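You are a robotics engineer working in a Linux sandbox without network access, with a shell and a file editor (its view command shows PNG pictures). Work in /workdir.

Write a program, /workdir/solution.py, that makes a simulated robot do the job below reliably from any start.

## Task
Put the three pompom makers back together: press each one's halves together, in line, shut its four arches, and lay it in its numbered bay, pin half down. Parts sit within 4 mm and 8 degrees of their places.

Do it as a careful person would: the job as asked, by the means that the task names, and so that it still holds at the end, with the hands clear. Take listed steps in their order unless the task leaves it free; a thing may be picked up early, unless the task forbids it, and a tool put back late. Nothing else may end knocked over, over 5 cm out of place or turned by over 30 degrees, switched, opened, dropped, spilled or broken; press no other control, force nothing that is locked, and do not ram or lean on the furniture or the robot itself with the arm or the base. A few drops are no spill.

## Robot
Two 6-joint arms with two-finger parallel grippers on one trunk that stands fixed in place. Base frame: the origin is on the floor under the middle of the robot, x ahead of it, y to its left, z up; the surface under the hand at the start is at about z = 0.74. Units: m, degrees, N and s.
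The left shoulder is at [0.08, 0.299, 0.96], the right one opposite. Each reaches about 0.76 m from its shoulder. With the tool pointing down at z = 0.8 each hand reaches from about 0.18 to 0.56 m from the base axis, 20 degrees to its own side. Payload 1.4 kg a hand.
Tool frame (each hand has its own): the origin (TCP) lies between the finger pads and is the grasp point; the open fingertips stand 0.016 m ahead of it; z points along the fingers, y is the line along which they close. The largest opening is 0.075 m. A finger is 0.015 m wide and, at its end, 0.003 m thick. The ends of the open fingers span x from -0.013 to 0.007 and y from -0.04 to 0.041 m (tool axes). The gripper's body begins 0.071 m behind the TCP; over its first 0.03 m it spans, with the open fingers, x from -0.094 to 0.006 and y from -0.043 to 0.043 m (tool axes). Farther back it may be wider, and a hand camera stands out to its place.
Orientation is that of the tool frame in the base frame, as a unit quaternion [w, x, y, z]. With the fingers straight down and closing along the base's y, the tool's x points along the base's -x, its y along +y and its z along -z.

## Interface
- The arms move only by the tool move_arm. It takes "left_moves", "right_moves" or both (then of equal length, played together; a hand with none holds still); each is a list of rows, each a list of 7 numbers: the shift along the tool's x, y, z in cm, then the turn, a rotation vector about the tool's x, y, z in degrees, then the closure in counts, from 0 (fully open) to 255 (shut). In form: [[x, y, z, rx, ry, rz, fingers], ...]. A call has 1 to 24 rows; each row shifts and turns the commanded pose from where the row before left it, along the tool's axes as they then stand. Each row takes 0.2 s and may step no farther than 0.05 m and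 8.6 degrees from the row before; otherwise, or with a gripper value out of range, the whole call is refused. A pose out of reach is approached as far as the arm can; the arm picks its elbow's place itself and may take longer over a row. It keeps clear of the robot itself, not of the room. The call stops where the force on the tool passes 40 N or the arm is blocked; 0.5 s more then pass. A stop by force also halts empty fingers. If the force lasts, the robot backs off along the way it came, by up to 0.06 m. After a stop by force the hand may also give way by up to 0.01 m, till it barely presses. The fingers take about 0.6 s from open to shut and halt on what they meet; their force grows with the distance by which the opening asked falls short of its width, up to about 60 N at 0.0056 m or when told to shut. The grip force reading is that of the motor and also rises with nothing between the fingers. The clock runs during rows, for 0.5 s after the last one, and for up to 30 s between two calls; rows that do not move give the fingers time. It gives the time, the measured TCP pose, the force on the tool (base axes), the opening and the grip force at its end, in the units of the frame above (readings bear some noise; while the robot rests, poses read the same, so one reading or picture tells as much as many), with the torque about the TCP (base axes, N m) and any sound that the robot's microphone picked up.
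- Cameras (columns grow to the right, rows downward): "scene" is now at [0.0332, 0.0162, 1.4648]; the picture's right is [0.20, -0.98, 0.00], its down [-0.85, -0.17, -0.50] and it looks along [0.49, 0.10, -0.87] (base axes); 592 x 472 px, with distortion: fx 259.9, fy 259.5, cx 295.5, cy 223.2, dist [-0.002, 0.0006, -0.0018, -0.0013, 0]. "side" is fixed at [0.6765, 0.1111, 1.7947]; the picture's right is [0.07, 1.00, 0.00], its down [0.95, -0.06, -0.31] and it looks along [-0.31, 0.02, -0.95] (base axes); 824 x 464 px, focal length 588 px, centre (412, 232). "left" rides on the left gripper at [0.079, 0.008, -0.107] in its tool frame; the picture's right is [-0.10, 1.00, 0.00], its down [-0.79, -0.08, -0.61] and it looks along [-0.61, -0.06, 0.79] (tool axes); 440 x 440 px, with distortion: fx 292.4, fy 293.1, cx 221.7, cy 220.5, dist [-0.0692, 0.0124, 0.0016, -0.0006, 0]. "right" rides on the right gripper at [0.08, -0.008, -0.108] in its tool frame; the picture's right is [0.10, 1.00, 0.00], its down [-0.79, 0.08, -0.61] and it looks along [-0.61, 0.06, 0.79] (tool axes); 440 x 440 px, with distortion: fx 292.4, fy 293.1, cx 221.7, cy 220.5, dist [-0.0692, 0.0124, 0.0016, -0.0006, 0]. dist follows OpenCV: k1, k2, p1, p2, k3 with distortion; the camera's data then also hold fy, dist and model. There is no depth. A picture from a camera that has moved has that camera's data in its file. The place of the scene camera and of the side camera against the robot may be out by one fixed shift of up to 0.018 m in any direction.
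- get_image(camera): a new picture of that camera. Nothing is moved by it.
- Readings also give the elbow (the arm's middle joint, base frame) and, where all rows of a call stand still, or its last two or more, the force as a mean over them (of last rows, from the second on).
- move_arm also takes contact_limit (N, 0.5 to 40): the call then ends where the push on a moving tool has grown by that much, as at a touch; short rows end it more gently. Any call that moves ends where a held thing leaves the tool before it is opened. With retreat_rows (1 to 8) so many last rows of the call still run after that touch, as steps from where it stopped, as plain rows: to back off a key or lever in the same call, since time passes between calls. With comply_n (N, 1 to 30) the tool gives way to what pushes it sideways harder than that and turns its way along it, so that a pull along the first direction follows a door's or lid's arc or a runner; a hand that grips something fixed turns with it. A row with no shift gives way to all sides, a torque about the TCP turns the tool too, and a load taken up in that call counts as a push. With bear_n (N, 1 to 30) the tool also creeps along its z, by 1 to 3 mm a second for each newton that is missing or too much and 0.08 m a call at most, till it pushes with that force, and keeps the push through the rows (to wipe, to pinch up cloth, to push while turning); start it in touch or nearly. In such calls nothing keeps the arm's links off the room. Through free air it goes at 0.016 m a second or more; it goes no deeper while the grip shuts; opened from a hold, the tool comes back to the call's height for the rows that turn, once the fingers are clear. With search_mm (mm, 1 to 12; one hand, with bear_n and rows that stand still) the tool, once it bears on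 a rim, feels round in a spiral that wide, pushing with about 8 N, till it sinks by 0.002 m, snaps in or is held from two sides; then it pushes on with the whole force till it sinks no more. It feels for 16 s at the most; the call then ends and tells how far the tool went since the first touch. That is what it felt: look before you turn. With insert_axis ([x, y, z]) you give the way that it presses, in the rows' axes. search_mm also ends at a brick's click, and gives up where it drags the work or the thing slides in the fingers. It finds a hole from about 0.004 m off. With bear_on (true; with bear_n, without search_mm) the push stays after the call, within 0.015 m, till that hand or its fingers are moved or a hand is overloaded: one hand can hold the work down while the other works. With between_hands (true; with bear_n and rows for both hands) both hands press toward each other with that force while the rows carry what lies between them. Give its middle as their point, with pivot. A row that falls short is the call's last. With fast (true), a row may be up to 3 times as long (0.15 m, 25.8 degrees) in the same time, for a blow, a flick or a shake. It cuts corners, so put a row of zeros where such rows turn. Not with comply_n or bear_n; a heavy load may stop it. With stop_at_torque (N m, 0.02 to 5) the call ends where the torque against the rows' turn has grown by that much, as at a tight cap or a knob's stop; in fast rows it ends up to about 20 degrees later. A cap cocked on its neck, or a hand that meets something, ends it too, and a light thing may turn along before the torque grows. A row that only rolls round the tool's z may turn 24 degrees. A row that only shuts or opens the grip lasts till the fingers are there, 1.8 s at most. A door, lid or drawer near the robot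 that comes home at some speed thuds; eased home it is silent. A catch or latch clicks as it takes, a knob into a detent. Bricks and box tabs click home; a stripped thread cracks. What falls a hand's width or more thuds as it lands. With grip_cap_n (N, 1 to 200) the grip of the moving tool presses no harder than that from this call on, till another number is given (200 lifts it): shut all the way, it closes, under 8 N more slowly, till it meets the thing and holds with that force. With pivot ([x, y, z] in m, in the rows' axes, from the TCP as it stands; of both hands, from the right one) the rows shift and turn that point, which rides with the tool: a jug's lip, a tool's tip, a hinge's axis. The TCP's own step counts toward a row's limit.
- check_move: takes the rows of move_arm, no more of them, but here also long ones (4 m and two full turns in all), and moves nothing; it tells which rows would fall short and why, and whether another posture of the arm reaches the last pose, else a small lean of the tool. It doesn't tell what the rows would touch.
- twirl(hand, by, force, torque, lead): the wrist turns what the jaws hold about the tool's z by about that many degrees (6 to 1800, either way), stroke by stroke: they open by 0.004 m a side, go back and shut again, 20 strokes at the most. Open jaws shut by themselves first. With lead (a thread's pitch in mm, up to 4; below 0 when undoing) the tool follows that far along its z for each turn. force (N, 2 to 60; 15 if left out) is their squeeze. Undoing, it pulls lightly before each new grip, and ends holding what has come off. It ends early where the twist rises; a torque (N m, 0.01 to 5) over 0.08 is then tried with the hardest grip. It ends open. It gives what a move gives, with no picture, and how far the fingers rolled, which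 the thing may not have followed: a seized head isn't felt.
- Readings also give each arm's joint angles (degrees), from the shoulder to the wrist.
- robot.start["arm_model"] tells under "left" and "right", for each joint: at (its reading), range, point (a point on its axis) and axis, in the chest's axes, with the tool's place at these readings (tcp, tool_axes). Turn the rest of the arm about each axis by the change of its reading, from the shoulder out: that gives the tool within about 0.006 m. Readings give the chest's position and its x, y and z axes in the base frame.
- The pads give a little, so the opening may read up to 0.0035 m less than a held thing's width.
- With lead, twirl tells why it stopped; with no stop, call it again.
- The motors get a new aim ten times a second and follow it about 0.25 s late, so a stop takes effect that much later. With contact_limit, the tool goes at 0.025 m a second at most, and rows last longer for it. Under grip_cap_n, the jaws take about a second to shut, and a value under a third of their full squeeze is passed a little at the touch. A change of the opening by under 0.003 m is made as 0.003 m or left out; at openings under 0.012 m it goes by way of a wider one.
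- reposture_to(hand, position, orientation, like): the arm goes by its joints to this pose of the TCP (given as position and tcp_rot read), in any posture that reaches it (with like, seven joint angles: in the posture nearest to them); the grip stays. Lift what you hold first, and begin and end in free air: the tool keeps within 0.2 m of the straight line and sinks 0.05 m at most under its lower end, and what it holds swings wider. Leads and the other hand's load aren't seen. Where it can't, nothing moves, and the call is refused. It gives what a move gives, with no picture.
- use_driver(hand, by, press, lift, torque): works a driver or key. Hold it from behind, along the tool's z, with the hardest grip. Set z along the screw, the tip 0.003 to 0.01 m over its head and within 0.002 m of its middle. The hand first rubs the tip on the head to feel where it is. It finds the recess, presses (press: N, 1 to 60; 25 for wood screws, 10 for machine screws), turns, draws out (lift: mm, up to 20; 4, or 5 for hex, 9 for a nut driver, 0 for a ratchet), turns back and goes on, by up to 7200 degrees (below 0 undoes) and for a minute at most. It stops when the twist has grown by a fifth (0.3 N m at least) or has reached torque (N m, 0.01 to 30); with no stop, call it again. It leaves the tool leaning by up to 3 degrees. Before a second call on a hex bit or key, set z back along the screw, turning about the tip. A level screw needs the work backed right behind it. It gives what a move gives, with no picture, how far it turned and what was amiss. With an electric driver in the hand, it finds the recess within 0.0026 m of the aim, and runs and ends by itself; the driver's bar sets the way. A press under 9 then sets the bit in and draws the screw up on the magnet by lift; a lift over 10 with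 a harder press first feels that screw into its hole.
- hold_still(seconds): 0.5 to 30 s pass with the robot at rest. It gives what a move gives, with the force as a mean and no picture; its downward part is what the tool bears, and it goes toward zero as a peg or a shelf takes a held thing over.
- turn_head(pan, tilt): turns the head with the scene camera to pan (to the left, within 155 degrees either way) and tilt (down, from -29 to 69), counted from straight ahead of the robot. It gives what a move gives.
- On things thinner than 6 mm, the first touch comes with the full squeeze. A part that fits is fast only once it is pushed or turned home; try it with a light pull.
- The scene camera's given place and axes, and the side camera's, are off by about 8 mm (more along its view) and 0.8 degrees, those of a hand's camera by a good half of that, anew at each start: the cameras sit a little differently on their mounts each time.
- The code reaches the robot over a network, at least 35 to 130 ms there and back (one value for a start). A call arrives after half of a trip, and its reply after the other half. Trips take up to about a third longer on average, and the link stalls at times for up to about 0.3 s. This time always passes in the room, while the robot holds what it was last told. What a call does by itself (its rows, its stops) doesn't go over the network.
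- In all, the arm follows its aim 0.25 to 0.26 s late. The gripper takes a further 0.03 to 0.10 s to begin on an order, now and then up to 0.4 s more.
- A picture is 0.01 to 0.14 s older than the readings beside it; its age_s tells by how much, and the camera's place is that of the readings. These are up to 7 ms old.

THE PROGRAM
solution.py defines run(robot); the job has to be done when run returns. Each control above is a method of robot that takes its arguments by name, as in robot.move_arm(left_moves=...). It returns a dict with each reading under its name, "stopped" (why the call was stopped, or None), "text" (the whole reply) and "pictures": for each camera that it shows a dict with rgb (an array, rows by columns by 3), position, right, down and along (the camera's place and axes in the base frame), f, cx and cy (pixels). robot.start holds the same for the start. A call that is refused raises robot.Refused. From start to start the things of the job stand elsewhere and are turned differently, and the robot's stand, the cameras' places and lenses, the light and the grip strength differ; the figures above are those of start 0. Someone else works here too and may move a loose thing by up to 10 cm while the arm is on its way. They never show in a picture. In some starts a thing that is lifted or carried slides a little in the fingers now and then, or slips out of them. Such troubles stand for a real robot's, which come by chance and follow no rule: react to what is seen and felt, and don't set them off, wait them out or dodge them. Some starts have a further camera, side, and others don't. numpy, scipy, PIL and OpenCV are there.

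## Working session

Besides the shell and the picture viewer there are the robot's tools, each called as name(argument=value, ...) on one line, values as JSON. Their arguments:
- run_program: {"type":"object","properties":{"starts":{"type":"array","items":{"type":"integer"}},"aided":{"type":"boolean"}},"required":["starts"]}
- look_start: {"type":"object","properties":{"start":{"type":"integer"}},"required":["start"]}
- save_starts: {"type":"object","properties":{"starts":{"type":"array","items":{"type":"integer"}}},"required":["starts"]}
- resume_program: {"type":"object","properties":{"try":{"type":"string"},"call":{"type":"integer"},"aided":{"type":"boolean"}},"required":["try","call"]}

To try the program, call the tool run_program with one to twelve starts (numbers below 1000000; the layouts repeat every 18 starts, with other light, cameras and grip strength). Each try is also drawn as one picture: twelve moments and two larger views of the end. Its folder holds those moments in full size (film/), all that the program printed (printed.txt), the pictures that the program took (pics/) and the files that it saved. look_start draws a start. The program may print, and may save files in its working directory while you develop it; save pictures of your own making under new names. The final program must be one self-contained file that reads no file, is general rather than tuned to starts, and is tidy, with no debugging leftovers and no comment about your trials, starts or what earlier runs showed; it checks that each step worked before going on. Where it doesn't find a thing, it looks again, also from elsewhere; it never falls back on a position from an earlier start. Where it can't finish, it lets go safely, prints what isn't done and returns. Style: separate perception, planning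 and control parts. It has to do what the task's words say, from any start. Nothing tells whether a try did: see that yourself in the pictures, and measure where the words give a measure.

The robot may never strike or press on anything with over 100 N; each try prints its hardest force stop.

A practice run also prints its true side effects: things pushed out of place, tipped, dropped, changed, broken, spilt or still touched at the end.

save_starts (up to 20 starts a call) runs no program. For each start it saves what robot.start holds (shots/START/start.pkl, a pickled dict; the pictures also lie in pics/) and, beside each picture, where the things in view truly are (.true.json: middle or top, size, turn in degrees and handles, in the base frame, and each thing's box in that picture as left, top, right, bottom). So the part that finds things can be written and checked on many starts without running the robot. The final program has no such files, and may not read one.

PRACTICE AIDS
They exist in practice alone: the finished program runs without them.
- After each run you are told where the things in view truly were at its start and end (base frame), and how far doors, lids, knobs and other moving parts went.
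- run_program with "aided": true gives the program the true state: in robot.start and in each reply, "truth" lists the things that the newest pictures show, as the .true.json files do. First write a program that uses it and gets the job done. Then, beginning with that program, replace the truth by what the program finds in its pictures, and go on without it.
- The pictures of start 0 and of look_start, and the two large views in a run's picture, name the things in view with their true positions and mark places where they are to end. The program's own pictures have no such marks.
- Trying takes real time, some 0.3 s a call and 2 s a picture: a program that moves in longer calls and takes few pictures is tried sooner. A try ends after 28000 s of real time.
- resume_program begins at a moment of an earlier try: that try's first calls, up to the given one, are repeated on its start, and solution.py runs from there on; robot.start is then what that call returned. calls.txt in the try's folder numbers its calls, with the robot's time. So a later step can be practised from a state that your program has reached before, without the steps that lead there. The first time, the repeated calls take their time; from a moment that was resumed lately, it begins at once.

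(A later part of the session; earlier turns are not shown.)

```bash
cd /workdir; cat src/6_plan.py
```

```text
# =============================================================================================
# Planning: grips, ways and places to work
# =============================================================================================

FROM_PADS = shift(-1.5 * MM, 0, -9.5 * MM)      # the TCP, from where the pads grip
FROM_TIPS = shift(-1.5 * MM, 0, -TIP)
FAR_LOOK, HUB_LOOK, NEAR_LOOK, JUST_SHORT = (shift(z=-back * MM) for back in (90, 60, 35, 12))
HUB_TOP = shift(z=17 * MM)
STAND_FRONT, STAND_TOP = 0.15, 0.835
BULKS = np.array([(0, 0, 16, 48), (0, 0, -80, 64), (80, 0, -107, 50)]) * MM      # balls around the hand: x, y, z, radius
SWEEP_START, SWEEP_END = 218 * DEG, -9 * DEG
SWEPT_END = {"right": 0, "left": 1}
BENCH_YAW, BENCH_SPAN = -55 * DEG, 0.22
DETOUR = 1.5                                    # cost of setting a thing down once more


@dataclass(frozen=True)
class Hold:
    """A way to grip a part: the pads' height on it, its width there, the cost of each heading, and how much deeper it is tried first."""
    height: float
    width: float
    opening: float
    force: float
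    headings: dict
    plunge: float = 0.0

    def clearance(self, grips, body):
        """How far the closing fingers stay from the bits of the part that stand out beyond its gripped width."""
        points = thinned(body.at(np.eye(4)).faces().reshape(-1, 3), 2.5 * MM) + (0, 0, self.plunge)
        x, y, z = np.moveaxis(apply_all(np.linalg.inv(grips), points[points[:, 2] > self.height - 8 * MM]), -1, 0)
        outside = np.maximum(z - TIP, np.maximum(x - 9 * MM, 0.82 * (-5.25 * MM - x) - 0.57 * (TIP - z)))
        return np.where((np.abs(y) > self.width / 2 + 2.5 * MM) & (np.abs(y) < self.opening / 2 + 8 * MM), outside, 1).min(1)

    def grips(self, body, pitch_weight):
        """Tool poses in the part's frame, with their costs."""
        options = list(product(np.unique([*self.headings, *np.negative([*self.headings])]), (0, 180), (-20, -10, 0, 10, 20, 28, 35, 40, 45)))
        grips = np.array([shift(z=self.height) @ tool_down((heading + flip) * DEG, pitch * DEG) @ FROM_PADS for heading, flip, pitch in options])
        heading, _, pitch = np.array(options).T
        grazing = 3 * ramp(pitch, 20, 45) ** 2 + 5 * ramp(self.clearance(grips, body), 6 * MM, 0) ** 2
        return grips, pitch_weight * (pitch / 30) ** 2 + grazing + [self.headings[angle] for angle in np.abs(heading)]


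def ring_hold(size):
    return Hold(6.5 * MM, size * MM, (size + 15) * MM, 30, {0: 0, 15: 0, 28: 0.1, 38: 0.25}, 9.5 * MM)


def hold_for(name, body):
    """A pin half is taken by its boss, a shut maker by its upper ring, all else by the disc on top."""
    size, kind = name
    if kind == "pin":
        return Hold(-3.5 * MM, 8.3 * MM, 26 * MM, 25, dict.fromkeys(range(0, 81, 20), 0))
    if kind == "maker" and is_shut(body):
        return ring_hold(size)
    return Hold(14.5 * MM, disc_width(size) - 1.6 * MM, disc_width(size) + 16 * MM, 40, {0: 0.3, 15: 0, 30: 0.1})


def is_shut(body):
    """Whether all arches are at their catches or home."""
    return np.abs(body.angles).max() < 18 * DEG


def sweep_point(size, side, angle):
    """Where the fingertips push, in the maker's frame, when that hand's arches stand at this angle; they come in on a spiral."""
    hinge = turn(z=SWEPT_END[side] * np.pi) @ shift(hinge_reach(size), 0, -8 * MM) @ turn(z=angle)
    crown = np.array([-hinge_reach(size), -(size / 2 + 3) * MM, 0])
    return pose(apply(hinge, crown * (1 + 13 * MM * ramp(angle, WIDE_OPEN, SWEEP_START) / np.linalg.norm(crown))))


def sweep_zone(size):
    """Points, in the maker's frame, over which arches and fingertips pass."""
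    reach = hinge_reach(size)
    arches = polar(np.linspace(0.2, 1, 6)[:, None] * (2 * reach + 11 * MM), np.linspace(180, 355, 24) * DEG)
    fingers = polar(np.linspace(0.5, 1, 3)[:, None] * (np.hypot(reach, size / 2 * MM) + 24 * MM), np.linspace(0, 90, 9) * DEG)
    one_end = at_height(np.r_[arches.reshape(-1, 2), fingers.reshape(-1, 2)] + (reach, 0), 0)
    return np.r_[one_end, -one_end]


def thinned(points, spacing):
    return points[np.unique(np.rint(points / spacing), axis=0, return_index=True)[1]]


def footprint(body):
    return thinned(body.at(np.eye(4)).faces().reshape(-1, 3) * (1, 1, 0), 7 * MM)


def wireframe(corners, spacing):
    shares = np.linspace(0, 1, 12)[:, None, None, None]
    return thinned((corners[:, None] * shares + corners * (1 - shares)).reshape(-1, 3), spacing)


@lru_cache(None)
def hand_points(gap):
    """Points on the parts of the fingers and of the gripper that can come near the board."""
    fingers = np.concatenate([wireframe(hull, 7 * MM) for hull in finger_hulls(gap)])
    body = np.concatenate([wireframe(hull[hull[:, 2] > -0.1], 22 * MM) for hull in BODY_HULLS])
    return fingers[fingers[:, 2] > -20 * MM], body


def strain(arm, tools):
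    """Cost of having the tool at each pose; infinite out of reach and at the robot's stand."""
    flat = tools.reshape(-1, 4, 4)
    seeds, cost = arm.posture(flat), np.full(len(flat), np.inf)
    wrists = np.linalg.norm(flat[:, :2, 3] - 0.2 * flat[:, :2, 2] - arm.points[0, :2], axis=1)
    likely = np.flatnonzero((np.abs(seeds[:, 5]) < 135 * DEG) & (wrists < 0.62))
    joints, reached = arm.solve(flat[likely], seeds[likely], 1e-3, 9)
    as_read, ease = arm.tool(joints, False), arm.ease(joints)
    bulks = apply_all(as_read, BULKS[:, :3])
    spare = (np.hypot((bulks[..., 0] - STAND_FRONT).clip(0), (bulks[..., 2] - STAND_TOP).clip(0)) - BULKS[:, 3]).min(1)
    spare = np.minimum(spare, as_read[:, 0, 3] - 0.215)
    stretch = 2 * ramp(joints[:, ELBOW], 58 * DEG, 44 * DEG) ** 2 + 5 * ramp(joints[:, ELBOW], 48 * DEG, 39 * DEG) ** 2
    cost[likely] = np.where(reached & (spare > 0) & (ease > 3 * DEG) & (joints[:, ELBOW] > 38 * DEG),
                            2 * ramp(spare, 20 * MM, 0) ** 2 + 2 * ramp(ease, 12 * DEG, 3 * DEG) ** 2 + stretch, np.inf)
    return cost.reshape(tools.shape[:-2])


def ahead_of(tool, forward, leftward=0.0, up=0.0):
    """The tool pose shifted as seen along its heading."""
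    return pose(apply(turn(z=heading_of(tool)), (forward, leftward, up))) @ tool


def outlook(hand, over, body):
    """A tool pose near this one from which the camera sees the body past the fingers and their load."""
    def bearings(points):
        return points[:, :2] / points[:, 2:].clip(0.01)

    shifts = np.array(list(product((-25, 0, 25), (-60, -40, 40, 60), (10, 30)))) * MM
    tools, to_camera = np.array([ahead_of(over, *step) for step in shifts]), inverse(hand.arm.mount())
    load = thinned(hand.load.body.faces().reshape(-1, 3), 4 * MM)
    hanging = load - HALF_HEIGHT * hand.load.body.pose[:3, 2]
    screen = cKDTree(bearings(apply(to_camera, np.r_[load, hanging, hand_points(hand.gap)[0]])))
    points, costs = thinned(body.faces().reshape(-1, 3), 5 * MM), strain(hand.arm, tools) + np.linalg.norm(shifts, axis=1) / 0.05
    for index, tool in enumerate(tools):
        seen = bearings(apply(to_camera @ inverse(tool), points))
        costs[index] += 8 * np.mean((screen.query(seen)[0] < 0.04) | (np.abs(seen).max(1) > 0.72))
    return tools[np.argmin(costs)]


class Ground:
    """How far each point over the board is from each thing that lies there."""

    def __init__(self, board, things):
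        self.board, self.low = board, board[:2, 3] - BOARD_HALF - 0.2
        self.shape = np.int32((BOARD_HALF + 0.2) * 2 / CELL)
        self.away, self.top = {}, {}
        for name, body in things.items():
            faces, edges = body.faces(), np.zeros(self.shape, np.uint8)
            cv2.polylines(edges, list(np.int32((faces[..., :2] - self.low)[..., ::-1] / CELL + 0.5)), True, 1)
            cv2.drawContours(edges, cv2.findContours(edges, cv2.RETR_EXTERNAL, cv2.CHAIN_APPROX_SIMPLE)[0], -1, 1, -1)
            self.away[name], self.top[name] = cv2.distanceTransform(1 - edges, cv2.DIST_L2, 5) * CELL, faces[..., 2].max()

    def cells(self, points):
        cells = np.int32((points[..., :2] - self.low) / CELL + 0.5).clip(0, self.shape - 1)
        return cells[..., 0] * self.shape[1] + cells[..., 1]

    def rooms(self, points):
        """For each thing, how near each set of points comes to it, seen from above."""
        cells = self.cells(points)
        return {name: away.ravel()[cells].min(-1) for name, away in self.away.items()}

    def crowding(self, tools, gap, without):
        """Cost of how near a hand at each pose comes to things, to the board and to the card behind it."""
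        fingers, body = (apply_all(tools, points) for points in hand_points(gap))
        points = np.concatenate([fingers, body], -2)
        cells, clear = self.cells(points), body[..., 2].min(-1) - BOARD_TOP - 5 * MM
        for name in set(self.away) - set(without):
            gaps = np.hypot(self.away[name].ravel()[cells], (points[..., 2] - self.top[name]).clip(0))
            clear = np.minimum(clear, gaps.min(-1))
        behind = points[..., 0] - 0.15 * (points[..., 2] - BOARD_TOP) - self.board[0, 3] - BOARD_HALF[0]
        return 6 * ramp(clear, 12 * MM, 0) ** 2 + 4 * ramp(behind.max(-1), -20 * MM, 30 * MM) ** 2


@dataclass
class Transfer:
    """A hand takes a part with this grip and carries it through these poses, the last being where it is to lie."""
    cost: float
    hand: Hand = None
    hold: Hold = None
    grip: np.ndarray = None
    path: np.ndarray = None
    final: bool = True


@dataclass
class Bench:
    """A place at which a maker can be joined and shut, and what has to make room first."""
    cost: float
    place: np.ndarray = None
    blockers: tuple = ()


class Planner:
    """Weighs the options for the scene as it is now; whim adds chance, so that a retry goes another way."""

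    def __init__(self, hands, board, things, whim):
        self.hands, self.board, self.things, self.whim = hands, board, things, whim
        self.ground = Ground(board, things)

    def _places(self, height, yaws, margin, spacing):
        xs, ys = (np.arange(-(half // step), half // step + 1) * step for half, step in zip(BOARD_HALF - margin, spacing))
        return np.array([level(*apply(self.board, (x, y, height)), yaw) for x, y, yaw in product(xs, ys, yaws)])

    def _edge_cost(self, places):
        inside = (BOARD_HALF - np.abs(apply(inverse(self.board), places[:, :3, 3])[:, :2])).min(1)
        return np.where(inside > 0.03, ramp(inside, 0.08, 0.04) ** 2, np.inf)

    def _carry_path(self, name, start, goal, swing):
        """Level poses just high enough to pass over everything, from above the start down to the goal."""
        path = np.array([level(*(start[:3, 3] + (goal - start)[:3, 3] * share), yaw_of(start) + swing * share)
                         for share in np.linspace(0, 1, 5)])
        rooms = self.ground.rooms(apply_all(path, footprint(self.things[name])))
        tops = [self.ground.top[other] for other, room in rooms.items() if other != name and room.min() < 0.04]
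        carried = path.copy()
        carried[:, 2, 3] = max([BOARD_TOP + 16 * MM] + tops) + 14 * MM + REST[name[1]]
        return np.r_[carried, path[-1:]]

    def transfer(self, name, start, goal, base=None):
        """The best way to carry a part in one go; base is the thing that it is put on or into."""
        hold, without = hold_for(name, self.things[name]), [name, base, *company(self.things, name)]
        grips, costs = hold.grips(self.things[name], 3.0 if base and base != HOLDER else 0.7)
        costs = costs + self.ground.crowding(start @ grips, hold.opening, without)
        swing = wrap(yaw_of(goal) - yaw_of(start), np.pi)
        paths = [self._carry_path(name, start, goal, turned) for turned in (swing, swing - np.copysign(np.pi, swing))]
        best = Transfer(np.inf)
        for hand in self.hands:
            taking = costs + strain(hand.arm, np.array([start @ grips, start @ grips @ FAR_LOOK])).max(0)
            for path, turning in zip(paths, (abs(swing), np.pi - abs(swing))):
                able = np.flatnonzero(taking < best.cost)
                total = taking[able] + 0.15 * turning + self.whim(len(able)) + strain(hand.arm, path[-1] @ grips[able])
                able, total = able[total < best.cost], total[total < best.cost]
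                total += self.ground.crowding(path[-1] @ grips[able], hold.opening, without)
                total += strain(hand.arm, path[:-1, None] @ grips[able]).max(0) / 2
                if total.min(initial=np.inf) < best.cost:
                    best = Transfer(total.min(), hand, hold, grips[able[total.argmin()]], path)
        return best

    def free_spots(self, name, count, keep_free=None):
        """Handy places where a part can be set down, the best first."""
        body, side = self.things[name], {"pin": 1, "socket": -1, "maker": 0}[name[1]]
        places = self._places(REST[name[1]], np.arange(6) * 30 * DEG, 0.04, (0.025, 0.03))
        points = apply_all(places, footprint(body))
        room = np.min([room for other, room in self.ground.rooms(points).items() if other != name], 0)
        if keep_free is not None:
            room = np.minimum(room, cKDTree(keep_free[:, :2]).query(points[..., :2], distance_upper_bound=0.05)[0].min(1) - 0.01)
        cost = np.linalg.norm(places[:, :2, 3] - (0.38, 0.24 * side), axis=1) / 0.1 + self._edge_cost(places)
        cost = cost + np.where(room > 8 * MM, 3 * ramp(room, 30 * MM, 8 * MM) ** 2, np.inf) + self.whim(len(places))
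        return [places[index] for index in np.argsort(cost)[:count] if np.isfinite(cost[index])]

    def route(self, name, goal, base=None):
        """The next transfer toward a goal: to the goal itself, or to a spot from which a better grip can be had."""
        start = self.things[name].pose
        best = self.transfer(name, start, goal, base)
        least = best.cost
        for spot in self.free_spots(name, 24) if least > DETOUR + 0.5 else ():
            onward = self.transfer(name, spot, goal, base).cost + DETOUR
            if onward + 0.3 < least:
                first = self.transfer(name, start, spot)
                if onward + first.cost / 2 < least:
                    best, least = replace(first, final=False), onward + first.cost / 2
        if not np.isfinite(least):
            raise Setback(f"no way was found to carry the {title(name)}")
        return best

    def aside(self, name, keep_free):
        """A spot for a part that has to make room."""
        spots = self.free_spots(name, 16, keep_free)
        if not spots:
            raise Setback(f"there is no room for the {title(name)}")
        costs = [self.transfer(name, self.things[name].pose, spot).cost + 0.05 * rank for rank, spot in enumerate(spots)]
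        return spots[np.argmin(costs)]

    def _leans(self, size, places, without):
        """Cost of shutting a maker at each place, and for each hand the lean that suits there."""
        pitches = np.array([0, -12, 15, 28]) * DEG
        total, chosen = 0, {}
        for hand in self.hands:
            leans = np.array([tool_down(75 * DEG, pitch, -35 * DEG * hand.sign) @ FROM_TIPS for pitch in pitches])
            low = [sweep_point(size, hand.side, angle) for angle in np.linspace(SWEEP_START, SWEEP_END, 5)]
            stations = np.array([*(point @ leans for point in low), raised(low[0], 0.04) @ leans, HUB_TOP @ leans @ HUB_LOOK])
            tools = places[:, None, None] @ stations
            cost = strain(hand.arm, tools).max(1) + self.ground.crowding(tools[:, :5], 0.0, without).max(1) + (pitches / (25 * DEG)) ** 2
            total, chosen[hand.side] = total + cost.min(1), leans[cost.argmin(1)]
        return total, chosen

    def _joining_cost(self, size, place):
        """Cost of bringing the socket half onto a pin half here, directly or with a change of grip."""
        socket = size, "socket"
        grips, costs = hold_for(socket, None).grips(self.things[socket], 3.0)
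        regripped = DETOUR + min((strain(hand.arm, place @ grips) + costs).min() for hand in self.hands)
        return min(regripped, self.transfer(socket, self.things[socket].pose, place, (size, "pin")).cost)

    def bench(self, size):
        """The best place to join and shut the maker of this size."""
        joined = (size, "maker") in self.things
        lower = (size, "maker" if joined else "pin")
        places = self._places(HALF_HEIGHT, np.array([-40, -55, -70, -85]) * DEG, 0.04, (0.0125, 0.025))
        places = np.r_[[levelled(self.things[lower].facing(BENCH_YAW).pose)], places[np.abs(places[:, 1, 3]) < BENCH_SPAN]]
        rooms = self.ground.rooms(apply_all(places, sweep_zone(size)))
        del rooms[lower]
        if not joined:
            rooms[size, "socket"] = self.ground.rooms(apply_all(places, footprint(self.things[lower])))[size, "socket"]
        fixed = [HOLDER, *company(self.things, HOLDER)]
        cost = self._edge_cost(places) + self.whim(len(places)) + DETOUR * (np.arange(len(places)) > 0)
        cost += 4 * (places[:, 1, 3] / BENCH_SPAN) ** 4 + 0.3 * ((yaw_of(places) - BENCH_YAW) / (20 * DEG)) ** 2
        for name, room in rooms.items():
            cost = cost + np.where(room > 8 * MM, ramp(room, 20 * MM, 8 * MM) ** 2, np.inf if name in fixed else DETOUR)
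        blockers = [tuple(name for name, room in rooms.items() if room[index] <= 8 * MM) for index in range(len(places))]
        benches = []
        for group in sorted(set(blockers), key=len):
            limit = min((bench.cost for bench in benches), default=np.inf) + DETOUR
            own = np.flatnonzero([others == group for others in blockers] & (cost < limit))
            if len(own):
                total = cost[own] + self._leans(size, places[own], [lower, (size, "socket"), *group])[0]
                benches += [Bench(total[index], places[own[index]], group) for index in np.argsort(total)[:40]]
        best = Bench(np.inf)
        for bench in sorted(benches, key=lambda bench: bench.cost)[:30]:
            if bench.cost < best.cost and not joined:
                bench.cost += self._joining_cost(size, bench.place)
            best = min(best, bench, key=lambda bench: bench.cost)
        return best

    def leans_at(self, size, place):
        """Each hand's lean for shutting a maker where it lies."""
        cost, leans = self._leans(size, place[None], [(size, "maker")])
        if not np.isfinite(cost[0]):
            raise Setback(f"the {title((size, 'maker'))} is out of one hand's reach")
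        return {side: lean[0] for side, lean in leans.items()}


def survey_pose(hand, board, outward, whim):
    """A tool pose from which the camera overlooks the board's depth, this far to the hand's side of its middle."""
    poses, costs = [], []
    sideways, heading = 0.04 * np.tanh(whim(1) - whim(1))[0], 0.4 * np.tanh(whim(1) - whim(1))[0]
    for pitch, height, short in product(np.arange(-10, 26, 5) * DEG, (0.34, 0.32, 0.3, 0.27, 0.24), np.arange(5) * 0.04):
        axes = tool_down(heading - hand.sign * short / 0.3, pitch)
        camera = board[:3, 3] + (-BOARD_HALF[0] - 0.045 - height * np.tan(pitch), hand.sign * (outward + short) + sideways, height)
        poses.append(pose(camera) @ axes @ pose(-hand.arm.mount()[:3, 3]))
        costs.append(((pitch - 5 * DEG) / (15 * DEG)) ** 2 + (0.34 - height + short) / 0.04)
    return poses[np.argmin(costs + strain(hand.arm, np.array(poses)))]
```

```bash
cd /workdir; cat src/0_head.py src/7_scene.py
```

```text
"""Reassembles three pompom makers and lays each in its numbered bay.

Parts of this file: geometry, shapes, perception, calibration, control, planning, job.
Lengths are in metres and angles in radians, unless a name or a comment says otherwise.
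Poses are 4 x 4 matrices in the base frame.
"""
from dataclasses import dataclass, replace
from functools import lru_cache
from itertools import islice, product

import cv2
import numpy as np
from scipy import sparse
from scipy.spatial import cKDTree
from scipy.spatial.transform import Rotation

MM = 1e-3
DEG = np.pi / 180
SIZES = (38, 48, 58)
BOARD_TOP = 0.749
TIP = 0.016                     # fingertips ahead of the TCP
MAX_GAP = 0.075


class Setback(Exception):
    """A step did not work; the job looks again and tries anew."""


# =============================================================================================
# Geometry
# =============================================================================================

def rotation(vector):
    return cv2.Rodrigues(np.asarray(vector, float))[0]


def rotation_vector(matrix):
    return Rotation.from_matrix(matrix[..., :3, :3]).as_rotvec()


def pose(position=(0, 0, 0), axes=np.eye(3)):
    result = np.eye(4)
    result[:3, :3], result[:3, 3] = axes, position
    return result


def shift(x=0.0, y=0.0, z=0.0):
    return pose((x, y, z))


def turn(x=0.0, y=0.0, z=0.0):
    return pose(axes=rotation((x, y, z)))


def level(x, y, z, yaw):
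    return shift(x, y, z) @ turn(z=yaw)


def inverse(a):
    return pose(-a[:3, :3].T @ a[:3, 3], a[:3, :3].T)


def apply(a, points):
    return np.asarray(points, float) @ a[:3, :3].T + a[:3, 3]


def apply_all(poses, points):
    return points @ poses[..., :3, :3].swapaxes(-1, -2) + poses[..., None, :3, 3]


def raised(a, height):
    return shift(z=height) @ a


def difference(a, b):
    """Shift and rotation vector, in base axes, that take pose a to pose b."""
    turned = rotation_vector(b[..., :3, :3] @ a[..., :3, :3].swapaxes(-1, -2))
    return np.concatenate([b[..., :3, 3] - a[..., :3, 3], turned], -1)


def displaced(a, change):
    return pose(a[:3, 3] + change[:3], rotation(change[3:6]) @ a[:3, :3])


def distance(a, b):
    return np.linalg.norm(a[:3, 3] - b[:3, 3])


def yaw_of(a):
    return np.arctan2(a[..., 1, 0], a[..., 0, 0])


def heading_of(tools):
    """The direction in which a tool's camera looks, seen from above."""
    return np.arctan2(-tools[..., 1, 0], -tools[..., 0, 0])


def tilt_of(a):
    return np.arccos(np.clip(a[2, 2], -1, 1))


def levelled(a):
    return level(*a[:3, 3], yaw_of(a))


def settled(a):
    """The pose without a tilt that is too slight to be real."""
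    return levelled(a) if tilt_of(a) < 3 * DEG else a


def wrap(angle, period=2 * np.pi):
    return (angle + period / 2) % period - period / 2


def polar(radius, angle):
    return np.stack([radius * np.cos(angle), radius * np.sin(angle)], -1)


def ramp(values, start, end):
    return np.clip((values - start) / (end - start), 0, 1).astype(np.float32)


def tool_down(yaw=0.0, pitch=0.0, roll=0.0):
    """Fingers down, closing along y; pitch leans the hand back, roll leans it to the right."""
    return turn(z=yaw) @ turn(y=-pitch) @ turn(x=roll) @ turn(y=np.pi)



# =============================================================================================
# Perception: the scene as last seen
# =============================================================================================

FIRM = 0.003                    # freedom of an arch that nothing has touched


def freedom_in_grip(body, slide=3 * MM):
    return freedom(body, slide, slide, slide / 0.05, slide / 0.05, FIRM)


def bay_offset(holder, maker, size):
    """Shift and turn of a maker from its place in the holder."""
    return difference(bay_pose(holder, size), maker.facing(yaw_of(holder)).pose)


class Scene:
    """The board and the things on it; every sighting also improves the calibration."""

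    def __init__(self, hands):
        self.board, self.things, self.joined = None, {}, set()
        self.calibration = Calibration(hand.arm for hand in hands)

    def see_fingers(self, hand):
        view = hand.view()
        guess = view.fingers.pop()
        fit, = fit_bodies(view, [guess], freedoms=[freedom(guess, 6 * MM, 6 * MM, 0.3 * DEG, 0.3 * DEG)])
        self.calibration.see_fingers(hand.arm, apply(inverse(view.camera) @ fit.body.pose, (0, 0, TIP)))
        self.calibration.solve()

    def see_board(self, picture):
        score, board = find_board(View(picture, camera_pose(picture)))
        self.board = board if score > 0.25 else None

    def look(self, hand):
        view = hand.view()
        view.mark_board(self.board)
        return view

    def put(self, name, body):
        """Sets where a thing is; what lies in the holder goes along with it."""
        if name == HOLDER:
            for other in company(self.things, HOLDER) if HOLDER in self.things else ():
                self.things[other] = self.things[other].at(body.pose @ inverse(self.things[HOLDER].pose) @ self.things[other].pose)
            body = Body(holder_mesh(), body.pose)
        self.things[name] = body

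    def remove(self, name):
        self.calibration.forget(name)
        return self.things.pop(name, None)

    def note(self, *sightings):
        """Things that lie on the bare board tell how the camera truly stands."""
        in_camera = []
        for sighting in sightings:
            name, body = sighting.name, sighting.fit.body
            self.put(name, body.facing(yaw_of(self.things[name].pose)) if name in self.things else body)
            in_camera.append(inverse(sighting.view.camera) @ self.things[name].pose)
        for sighting, seen in zip(sightings, in_camera):
            name, view = sighting.name, sighting.view
            if name == HOLDER or on_board(self.board, self.things[name].pose[:3, 3]) and not company(self.things, name):
                self.calibration.see_lying(view.arm, view.joints, name, seen, sighting.fit, BOARD_TOP + REST[name[1]])
        self.calibration.solve()
        for sighting, seen in zip(sightings, in_camera):
            sighting.view.follow_calibration()
            self.put(sighting.name, self.things[sighting.name].at(sighting.view.camera @ seen))

    def search_holder(self, view):
        top, known = TopView([view], self.board, 0.012), [laden_holder(self.things)] if HOLDER in self.things else []
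        guesses = known + [Body(known[0].mesh if known else holder_mesh(), top.find_holder())]
        sighting = best_of(sight(top, HOLDER, guess, slide=0.03, rise=0.03) for guess in guesses)
        if sighting and sighting.fit.agreement > 0.6:
            self.note(sighting)
            return True
        return False

    def search_parts(self, views):
        """Finds all parts anew in views of the whole board, the most striking colours first."""
        holder = self.things[HOLDER]
        taken, known = [], holder.faces()[np.isin(holder.mesh.material, list(LABEL.values()))]
        for size in reversed(SIZES):
            for view in views:
                view.follow_calibration()
            top = TopView(views, self.board, 0.026 if size in self.joined else 0.012, known)
            top.rule_out_behind(self.things[HOLDER].pose)
            found = self._search_size(top, size, taken)
            for kind in {"pin", "socket", "maker"} - set(found):
                self.remove((size, kind))
            self.note(*found.values())
            taken += [sighting.fit.body for sighting in found.values()]
            known = np.concatenate([known, *(sighting.fit.body.faces() for sighting in found.values())])
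            if "maker" not in found and len(found) == 2:
                self.joined.discard(size)
            elif "maker" in found and size not in self.joined:
                self.split(size)

    def _search_size(self, top, size, taken):
        """A maker or its two halves: where they were, or else wherever they show."""
        def complete():
            return any(all(kind in found and found[kind].fit.agreement > 0.8 for kind in kinds) for kinds in (("maker",), halves))

        halves, found = ("pin", "socket"), {}
        expected = ("maker",) if size in self.joined else halves
        if size in self.joined:
            in_its_bay = Body(part_mesh(size, "maker"), bay_pose(self.things[HOLDER].pose, size), np.zeros(4))
            self.things.setdefault((size, "maker"), in_its_bay)
        for name in {(size, kind) for kind in expected} & set(self.things):
            if HOLDER in company(self.things, name):
                sighting = sight(top, name, self.things[name], laden_holder(self.things, name),
                                 slide=3 * MM, rise=2 * MM, tilt=0.03, spin=0.05, swing=0.02)
                if sighting:
                    return {name[1]: sighting}
            else:
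                guess = self.things[name].at(raised(self.things[name].pose, BOARD_TOP + REST[name[1]] - self.things[name].pose[2, 3]))
                if sighting := sight(top, name, guess, slide=0.01, rise=0.008, tilt=0.05, swing=0.05):
                    found[name[1]] = sighting
        for kinds, openings in ((expected, (0, WIDE_OPEN)), (("maker", *halves), ANY_OPENING)):
            if not complete():
                for sighting in filter(None, islice(recognise_parts(top, size, kinds, openings, taken), 6)):
                    rivals = [kind for kind, other in found.items() if kind == sighting.name[1] or overlap(other.fit.body, sighting.fit.body)]
                    if best_of([*map(found.get, rivals), sighting]) is sighting:
                        found = {kind: other for kind, other in found.items() if kind not in rivals} | {sighting.name[1]: sighting}
                    if complete():
                        break
        if all(kind in found for kind in halves):
            return {kind: found[kind] for kind in halves}
        return {"maker": found["maker"]} if "maker" in found else found

    def split(self, size):
        """Counts a maker as two halves that only lie on each other."""
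        maker = self.remove((size, "maker"))
        self.joined.discard(size)
        for kind, angles in zip(("pin", "socket"), maker.angles.reshape(2, 2)):
            self.things[size, kind] = Body(part_mesh(size, kind), maker.pose, angles)

    def _look_at(self, hand, name):
        """A view and the bodies that have to be fitted to see this thing, itself first; others in the holder are left out."""
        view, names = self.look(hand), [name] + company(self.things, name) * (name != HOLDER)
        for other in set(company(self.things, HOLDER)) - set(names) if HOLDER in names else ():
            in_front = view.silhouette(hand.carried.faces(), 9) if hand.load else 0
            view.usable *= 1 - view.silhouette(self.things[other].faces(), 13) * (1 - in_front)
        return view, {name: self.things[name] for name in names}

    def locate(self, hand, name, reach=0.015, swing=0.05):
        """Measures a thing that should be within about this reach of where it was last seen."""
        view, group = self._look_at(hand, name)
        guesses, freedoms = list(group.values()), [freedom(body, reach, reach / 3, 0.04, swing=swing) for body in group.values()]
        if hand.load:
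            guesses.append(hand.carried)
            freedoms.append(freedom_in_grip(hand.carried))
        fits = best_fits(view, guesses, freedoms, [WIDE_BY_COLOUR, NEAR_BY_SHADE] + [FAR_BY_COLOUR] * (len(group) == 1))
        if len(fits) == 1 and name != HOLDER:
            others = np.concatenate([body.faces() for other, body in self.things.items() if other != name])
            fits = [ColourEvidence(view, name[0], others).corrected(fits[0])]
        change = fits[0].body.change_from(guesses[0])
        if not convincing(fits[0], name) or np.linalg.norm(change[:2]) > 0.025 or abs(change[5]) > 20 * DEG:
            self.calibration.forget(name)
            raise Setback(f"the {title(name)} is not where it was")
        if hand.load and convincing(fits[-1], hand.load.name):
            hand.load.body = fits[-1].body.at(inverse(hand.pose) @ fits[-1].body.pose)
        self.note(*reversed([Sighting(other, view, fit) for other, fit in zip(group, fits)]))
        return self.things[name]

    def see_load(self, hand):
        """Measures how the part sits in the fingers."""
        view, freedoms = self.look(hand), [freedom_in_grip(hand.carried, 5 * MM)]
        fit, = best_fits(view, [hand.carried], freedoms, (NEAR_BY_SHADE, NEAR_BY_COLOUR, WIDE_BY_COLOUR))
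        if not convincing(fit, hand.load.name, tracked=True):
            raise Setback(f"the {title(hand.load.name)} is not in the fingers as it should be")
        hand.load.body = fit.body.at(inverse(hand.pose) @ fit.body.pose)

    def still_lies(self, hand, pin):
        """Whether the pin half shows on the board, beside where it would hang if it had come along with the socket half."""
        view, guess = self.look(hand), self.things[pin]
        view.usable *= view.clear_of_fingers * (1 - view.silhouette(joined(pin[0], guess, hand.carried).faces(), 9))
        try:
            fit, = fit_bodies(view, [guess], (), NEAR_BY_SHADE, [freedom(guess, 5 * MM, 2 * MM, 0.02, 0.05, FIRM)])
        except Setback:
            return False
        return convincing(fit, pin)

    def see_over(self, hand, base):
        """Measures the load and the half-hidden thing close under it in one picture; gives the place of that thing."""
        (view, _), lower = self._look_at(hand, base), self.things[base].at(levelled(self.things[base].pose))

        def fit_both(slide):
            freedoms = [freedom(lower, 3 * MM, 0.4 * MM, 0.005, 0.015, FIRM), freedom_in_grip(hand.carried, slide)]
            return fit_bodies(view, [lower, hand.carried], (), NEAR_BY_SHADE, freedoms)

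        as_held, after_slide = fit_both(0.3 * MM), fit_both(4 * MM)
        below, held = after_slide if after_slide[1].agreement > as_held[1].agreement + 0.03 else as_held
        if not (convincing(below, base, tracked=True) and convincing(held, hand.load.name, tracked=True)):
            raise Setback(f"the {title(hand.load.name)} is not over the {title(base)}")
        hand.load.body = held.body.at(inverse(hand.pose) @ held.body.pose)
        return levelled(below.body.pose)
```

```bash
cd /workdir; cat src/3_find.py
```

```text
# =============================================================================================
# Perception: finding things by their colour and outline
# =============================================================================================

CELL = 2 * MM
YAW_STEP = 5 * DEG
ARCH_COLOUR = {38: "white", 48: "teal", 58: "blue"}


def colours_in(view):
    """How far each pixel has each colour; off the board, on the bright table, white tells nothing."""
    green, blue, light = np.moveaxis(view.traits, 2, 0)
    colours = {"blue": ramp(blue, 0.35, 0.7), "wood": ramp(blue, -0.05, -0.14)}
    colours["teal"] = ramp(green, 0.4, 0.75) * (1 - colours["blue"])
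    dull = 1 - colours["blue"] - colours["teal"]
    paleness = green + blue + 0.2 * light.clip(0)
    plain, table = ramp(paleness, 0.1, 0.3) * dull * view.board, dull * (1 - view.board)
    return colours | {"white": plain * ramp(light, -0.05, 0.3), "brown": ramp(paleness, 0.12, 0.05) * view.board,
                      "grey": plain * ramp(light, 0.3, 0.05) + table * ramp(light, 0.5, 0.2), "plain": plain, "table": table}


def rectangle(x, y, half_x, half_y):
    return np.array([[[x - half_x, y - half_y], [x + half_x, y - half_y], [x + half_x, y + half_y], [x - half_x, y + half_y]]])


def stencil(outlines, yaw, reach):
    """The area of these flat polygons, turned by yaw, on a grid of cells around their origin."""
    cells = int(reach / CELL)
    mask = np.zeros((2 * cells + 1, 2 * cells + 1), np.uint8)
    for outline in (outlines @ rotation((0, 0, yaw))[:2, :2].T / CELL + cells)[..., ::-1]:
        cv2.fillConvexPoly(mask, np.int32(outline * 16), 1, shift=4)
    return mask


def contrast_kernel(mask):
    """Mean inside the mask's edge less the mean in a band around it."""
    away, within = (cv2.distanceTransform(area, cv2.DIST_L2, 3) for area in (1 - mask, mask))
    inside, band = (within > 0) & (within < 12), (away > 1.5) & (away < 6)
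    return np.float32(inside / inside.sum() - band / band.sum())


def response(evidence, kernel):
    return cv2.filter2D(evidence, -1, kernel, borderType=cv2.BORDER_CONSTANT)


def peaks(score, count):
    score = score.copy()
    for _ in range(count):
        cell = np.unravel_index(np.argmax(score), score.shape)
        yield float(score[cell]), cell
        cv2.circle(score, (int(cell[1]), int(cell[0])), int(0.025 / CELL), -9, -1)


@lru_cache(None)
def part_kernels(size):
    """Kernels for the hub at each yaw and for an arch, about its hinge, at each direction."""
    mesh = part_mesh(size, "pin")
    upward = np.cross(mesh.faces[:, 1] - mesh.faces[:, 0], mesh.faces[:, 2] - mesh.faces[:, 0])[:, 2] > 1e-10
    hub, arch = mesh.faces[upward & (mesh.link == 0), :, :2], mesh.faces[upward & (mesh.link == 1), :, :2] - mesh.hinges[0, :2]
    reach = hinge_reach(size)
    return ([contrast_kernel(stencil(hub, yaw, reach + 0.02)) for yaw in np.arange(0, np.pi, YAW_STEP)],
            [contrast_kernel(stencil(arch, yaw, 2 * reach + 0.025)) for yaw in np.arange(0, 2 * np.pi, YAW_STEP)])


def grid(low, high, height):
    xs, ys = (np.arange(a, b, CELL) for a, b in zip(low, high))
    return np.stack(np.meshgrid(xs, ys, [height], indexing="ij"), -1)[:, :, 0]


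def laid_flat(view, layers, points):
    """Layers of the view at a grid of points, and how sharply each point is seen (0 for not at all)."""
    pixels, depth = view.project(points)
    pixels = np.float32(pixels.clip(-9, 9999))
    softening = max(0.3, 0.4 * CELL * view.focal[0] / max(np.median(depth), 0.3))
    seen = np.uint8(cv2.remap(view.usable * view.clear_of_fingers, pixels, None, cv2.INTER_NEAREST) * (depth > 0.02))
    sharpness = ramp(cv2.distanceTransform(seen, cv2.DIST_L2, 3), 1, 20) * np.maximum(depth, 0.02) ** -3.0
    return [cv2.remap(blur(layer, softening), pixels, None, cv2.INTER_LINEAR) for layer in layers], np.float32(sharpness)


def find_board(view):
    """Score and pose of the brown work board."""
    points = grid((0.1, -0.85), (0.9, 0.85), BOARD_TOP)
    (redness,), sharpness = laid_flat(view, [redness_of(view.traits)], points)
    brown = ramp(redness, *np.percentile(redness[sharpness > 0], (30, 90))) * (sharpness > 0)
    found = []
    for yaw in np.arange(-10, 11, 2) * DEG:
        (score, cell), = peaks(response(brown, contrast_kernel(stencil(rectangle(0, 0, *BOARD_HALF), yaw, 0.49))), 1)
        found.append((score, level(*points[cell], yaw)))
    return max(found, key=lambda entry: entry[0])


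class TopView:
    """Views laid flat at some height and merged, as evidence for each colour; known faces are left out."""

    def __init__(self, views, board, height, known=np.zeros((0, 3, 3))):
        self.points = grid(board[:2, 3] - BOARD_HALF - 0.14, board[:2, 3] + BOARD_HALF + 0.14, BOARD_TOP + height)
        self.known, self.off_limits = known, ~on_board(board, self.points, (0.012, -0.045))
        names, total, self.sharpness = ("white", "teal", "blue", "grey", "wood"), 0, {}
        for view in views:
            colours, unknown = colours_in(view), 1 - view.silhouette(known, 3)
            layers, self.sharpness[view] = laid_flat(view, [colours[name] * unknown for name in names], self.points)
            total = total + np.array(layers) * self.sharpness[view] ** 4
        self.colours = dict(zip(names, total / (sum(sharpness ** 4 for sharpness in self.sharpness.values()) + 1e-6)))

    def rule_out_behind(self, holder):
        local = apply(inverse(holder), self.points)
        self.off_limits |= (local[..., 0] > HOLDER_HALF[0] - 0.02) & (np.abs(local[..., 1]) < HOLDER_HALF[1] + 0.01)

    def cells(self, points):
        cells = np.rint((points[..., :2] - self.points[0, 0, :2]) / CELL).astype(int)
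        return tuple(cells.clip(0, np.subtract(self.points.shape[:2], 1)).T)

    def best_views(self, body):
        cells = self.cells(body.faces()[::20, 0])
        merit = {view: np.mean(sharpness[cells] ** 0.2) for view, sharpness in self.sharpness.items()}
        return sorted((view for view in merit if merit[view] >= 0.7 * max(merit.values())), key=merit.get, reverse=True)

    def find_parts(self, size, count, openings=(WIDE_OPEN,)):
        """The best places for a half or a maker: (score, x, y, yaw, arch angles)."""
        hubs, arches = part_kernels(size)
        margin = int(hinge_reach(size) / CELL) + 2
        arches = [np.pad(response(self.colours[ARCH_COLOUR[size]], kernel), margin) for kernel in arches]
        rows, columns = self.points.shape[:2]

        def swings(index, end, cells=np.s_[:, :]):
            row, column = np.rint(polar(hinge_reach(size) / CELL, index * YAW_STEP + end * np.pi)).astype(int) + margin
            directions = np.rint(index + (np.array(openings) + end * np.pi) / YAW_STEP).astype(int) % len(arches)
            return np.array([arches[d][row:row + rows, column:column + columns][cells] for d in directions])

        scores = []
        for index, kernel in enumerate(hubs):
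            hub, arms = response(self.colours["grey"], kernel), swings(index, 0).max(0) + swings(index, 1).max(0)
            scores.append((hub + arms + np.minimum(hub, arms)) / 4)
        found = []
        for score, cell in peaks(np.max(scores, 0) - self.off_limits, count):
            index = int(np.argmax([layer[cell] for layer in scores]))
            angles = [openings[np.argmax(swings(index, end, cell))] for end in (0, 1)]
            found.append((score, *self.points[cell][:2], index * YAW_STEP, angles))
        return found

    def find_holder(self):
        """The likeliest pose of the holder, by its wood and its three labels."""
        shapes = [("wood", rectangle(0, 0, *HOLDER_HALF), 1 / 2)]
        shapes += [(ARCH_COLOUR[size], rectangle(-0.0565, BAY_PLACE[size][1], 0.009, 0.018), 1 / 6) for size in SIZES]
        found = []
        for yaw in np.arange(-60 * DEG, 61 * DEG, YAW_STEP):
            (score, cell), = peaks(sum(weight * response(self.colours[colour], contrast_kernel(stencil(outline, yaw, 0.145)))
                                       for colour, outline, weight in shapes) - self.off_limits, 1)
            found.append((score, level(*self.points[cell][:2], BOARD_TOP, yaw)))
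        return max(found, key=lambda entry: entry[0])[1]


# =============================================================================================
# Perception: telling what a thing is
# =============================================================================================

ANY_OPENING = tuple(np.arange(0, 171, 10) * DEG)


@dataclass
class Sighting:
    name: tuple
    view: View
    fit: Fit


class ColourEvidence:
    """Where a view shows the colour of one size's arches, and where what they lie on; other things' faces are left out."""

    def __init__(self, view, size, others):
        colours, colour = colours_in(view), ARCH_COLOUR[size]
        self.view, self.weight = view, view.usable * view.clear_of_fingers * (1 - view.silhouette(others, 3))
        self.alike = colours["plain"] + colours["table"] if colour == "white" else colours[colour]
        self.grey = colours["plain"] + colours["table"] - ramp(view.traits[..., 2], 0.25, 0.5)
        self.vote = ((self.alike - colours["brown"] - colours["table"]) * self.weight).ravel()

    def bears_out(self, fit):
        """Whether the hub is grey and the arches have their colour; the closer the fit, the less grey will do."""
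        faces, arches = fit.body.faces(), fit.body.mesh.link > 0
        hub = self.view.silhouette(faces[~arches]) * self.weight
        rest = self.view.silhouette(faces[arches]) * self.weight * (1 - hub)
        return (np.average(self.grey, weights=hub + 1e-6) > np.interp(fit.agreement, (0.78, 0.95), (0.35, 0.1))
                and np.average(self.alike, weights=rest + 1e-6) > 0.2)

    def hides_wood(self, fit):
        """Whether what should stand out of the holder is any less red than the holder."""
        faces = fit.body.faces()
        shown = self.view.silhouette(faces[faces[..., 2].min(1) > BOARD_TOP + HOLDER_TOP + 2 * MM]) * self.weight
        return shown.any() and np.average(redness_of(self.view.traits), weights=shown) < 0.03

    def likeliest_angles(self, body):
        """The angles at which the arches best cover their colour, found for one end after the other."""
        def area(faces, chosen):
            return self.view.silhouette(faces[chosen]).ravel() > 0

        angles, swung = body.angles.copy(), [Body(body.mesh, body.pose, 0 * body.angles + angle).faces() for angle in ANY_OPENING]
        liking = np.r_[0.15, 0.03, np.zeros(len(swung) - 2), 0.04]      # for as it is, shut and wide open
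        for end in (0, 1):
            faces, links = Body(body.mesh, body.pose, angles).faces(), np.arange(end, len(angles), 2) + 1
            areas = np.array([[area(option, body.mesh.link == link) for option in (faces, *swung)] for link in links])
            shown = np.flatnonzero(areas.any((0, 1)) & ~area(faces, ~np.isin(body.mesh.link, links)))
            (lower, upper), vote = np.float32(areas[..., shown])[[0, -1]], self.vote[shown]
            score = ((lower @ vote)[:, None] + upper @ vote - (lower * vote) @ upper.T) / (lower.sum(1).max() + 1)
            score += liking[:, None] + liking + np.eye(len(liking)) * (9 if len(links) == 1 else 0.03)
            for link, choice in zip(links, np.unravel_index(np.argmax(score), score.shape)):
                angles[link - 1] = (body.angles[link - 1], *ANY_OPENING)[choice]
        return angles

    def corrected(self, fit):
        """The fit, made anew if an arch stands quite elsewhere."""
        angles = self.likeliest_angles(fit.body) if fit.agreement > 0.5 else fit.body.angles
        if np.abs(angles - fit.body.angles).max() < 12 * DEG:
            return fit
        guess = Body(fit.body.mesh, fit.body.pose, angles)
        anew, = best_fits(self.view, [guess], [freedom(guess, 6 * MM, 6 * MM, 0.04, swing=0.1)], (NEAR_BY_COLOUR, NEAR_BY_SHADE))
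        return anew if anew.agreement > fit.agreement - 0.02 else fit


def convincing(fit, name, tracked=False):
    """Whether a fit can be trusted; less will do for a thing that was only just measured."""
    return fit.agreement > (0.4 if name == HOLDER else 0.5 if tracked else 0.62)


def sight(top, name, guess, holder=None, **limits):
    """A sighting of the named thing close to a guess, on the board or in a holder, or None; in doubt, a second view is asked."""
    sightings = []
    for view in top.best_views(guess)[:2]:
        try:
            schedules = [NEAR_BY_SHADE, NEAR_BY_COLOUR] + [WIDE_BY_COLOUR] * (name == HOLDER)
            fit, = best_fits(view, [guess], [freedom(guess, **limits)], schedules, [holder] if holder else [], 0.86)
            evidence = name != HOLDER and ColourEvidence(view, name[0], top.known)
            fit = evidence.corrected(fit) if evidence and not holder else fit
        except Setback:
            continue
        astray = abs(fit.body.change_from(guess)[2]) > 1.2 * limits["rise"] + 2 * MM or top.off_limits[top.cells(fit.body.pose[:3, 3])]
        shows = not evidence or (evidence.hides_wood if holder else evidence.bears_out)(fit)
        if convincing(fit, name) and shows and not astray:
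            sightings.append(Sighting(name, view, fit))
        if sightings and fit.agreement > 0.8 or fit.agreement < 0.5:
            break
    return best_of(sightings)


def best_of(sightings):
    return max(filter(None, sightings), key=lambda sighting: sighting.fit.agreement, default=None)


def recognise_parts(top, size, kinds, openings, taken):
    """At each likely place that is not taken, the kind of part that fits best."""
    taken = list(taken)
    for score, x, y, yaw, angles in top.find_parts(size, 12, openings):
        guesses = {kind: Body(part_mesh(size, kind), level(x, y, BOARD_TOP + REST[kind], yaw), angles * (1 + (kind == "maker")))
                   for kind in kinds}
        if score > 0.14 and not any(covers(body, (x, y), 12 * MM) for body in taken):
            sighting = best_of(sight(top, (size, kind), guess, slide=0.01, rise=0.008, tilt=0.05, swing=0.08)
                               for kind, guess in guesses.items())
            if sighting and sighting.fit.agreement > 0.9:
                taken.append(sighting.fit.body)
            yield sighting
```

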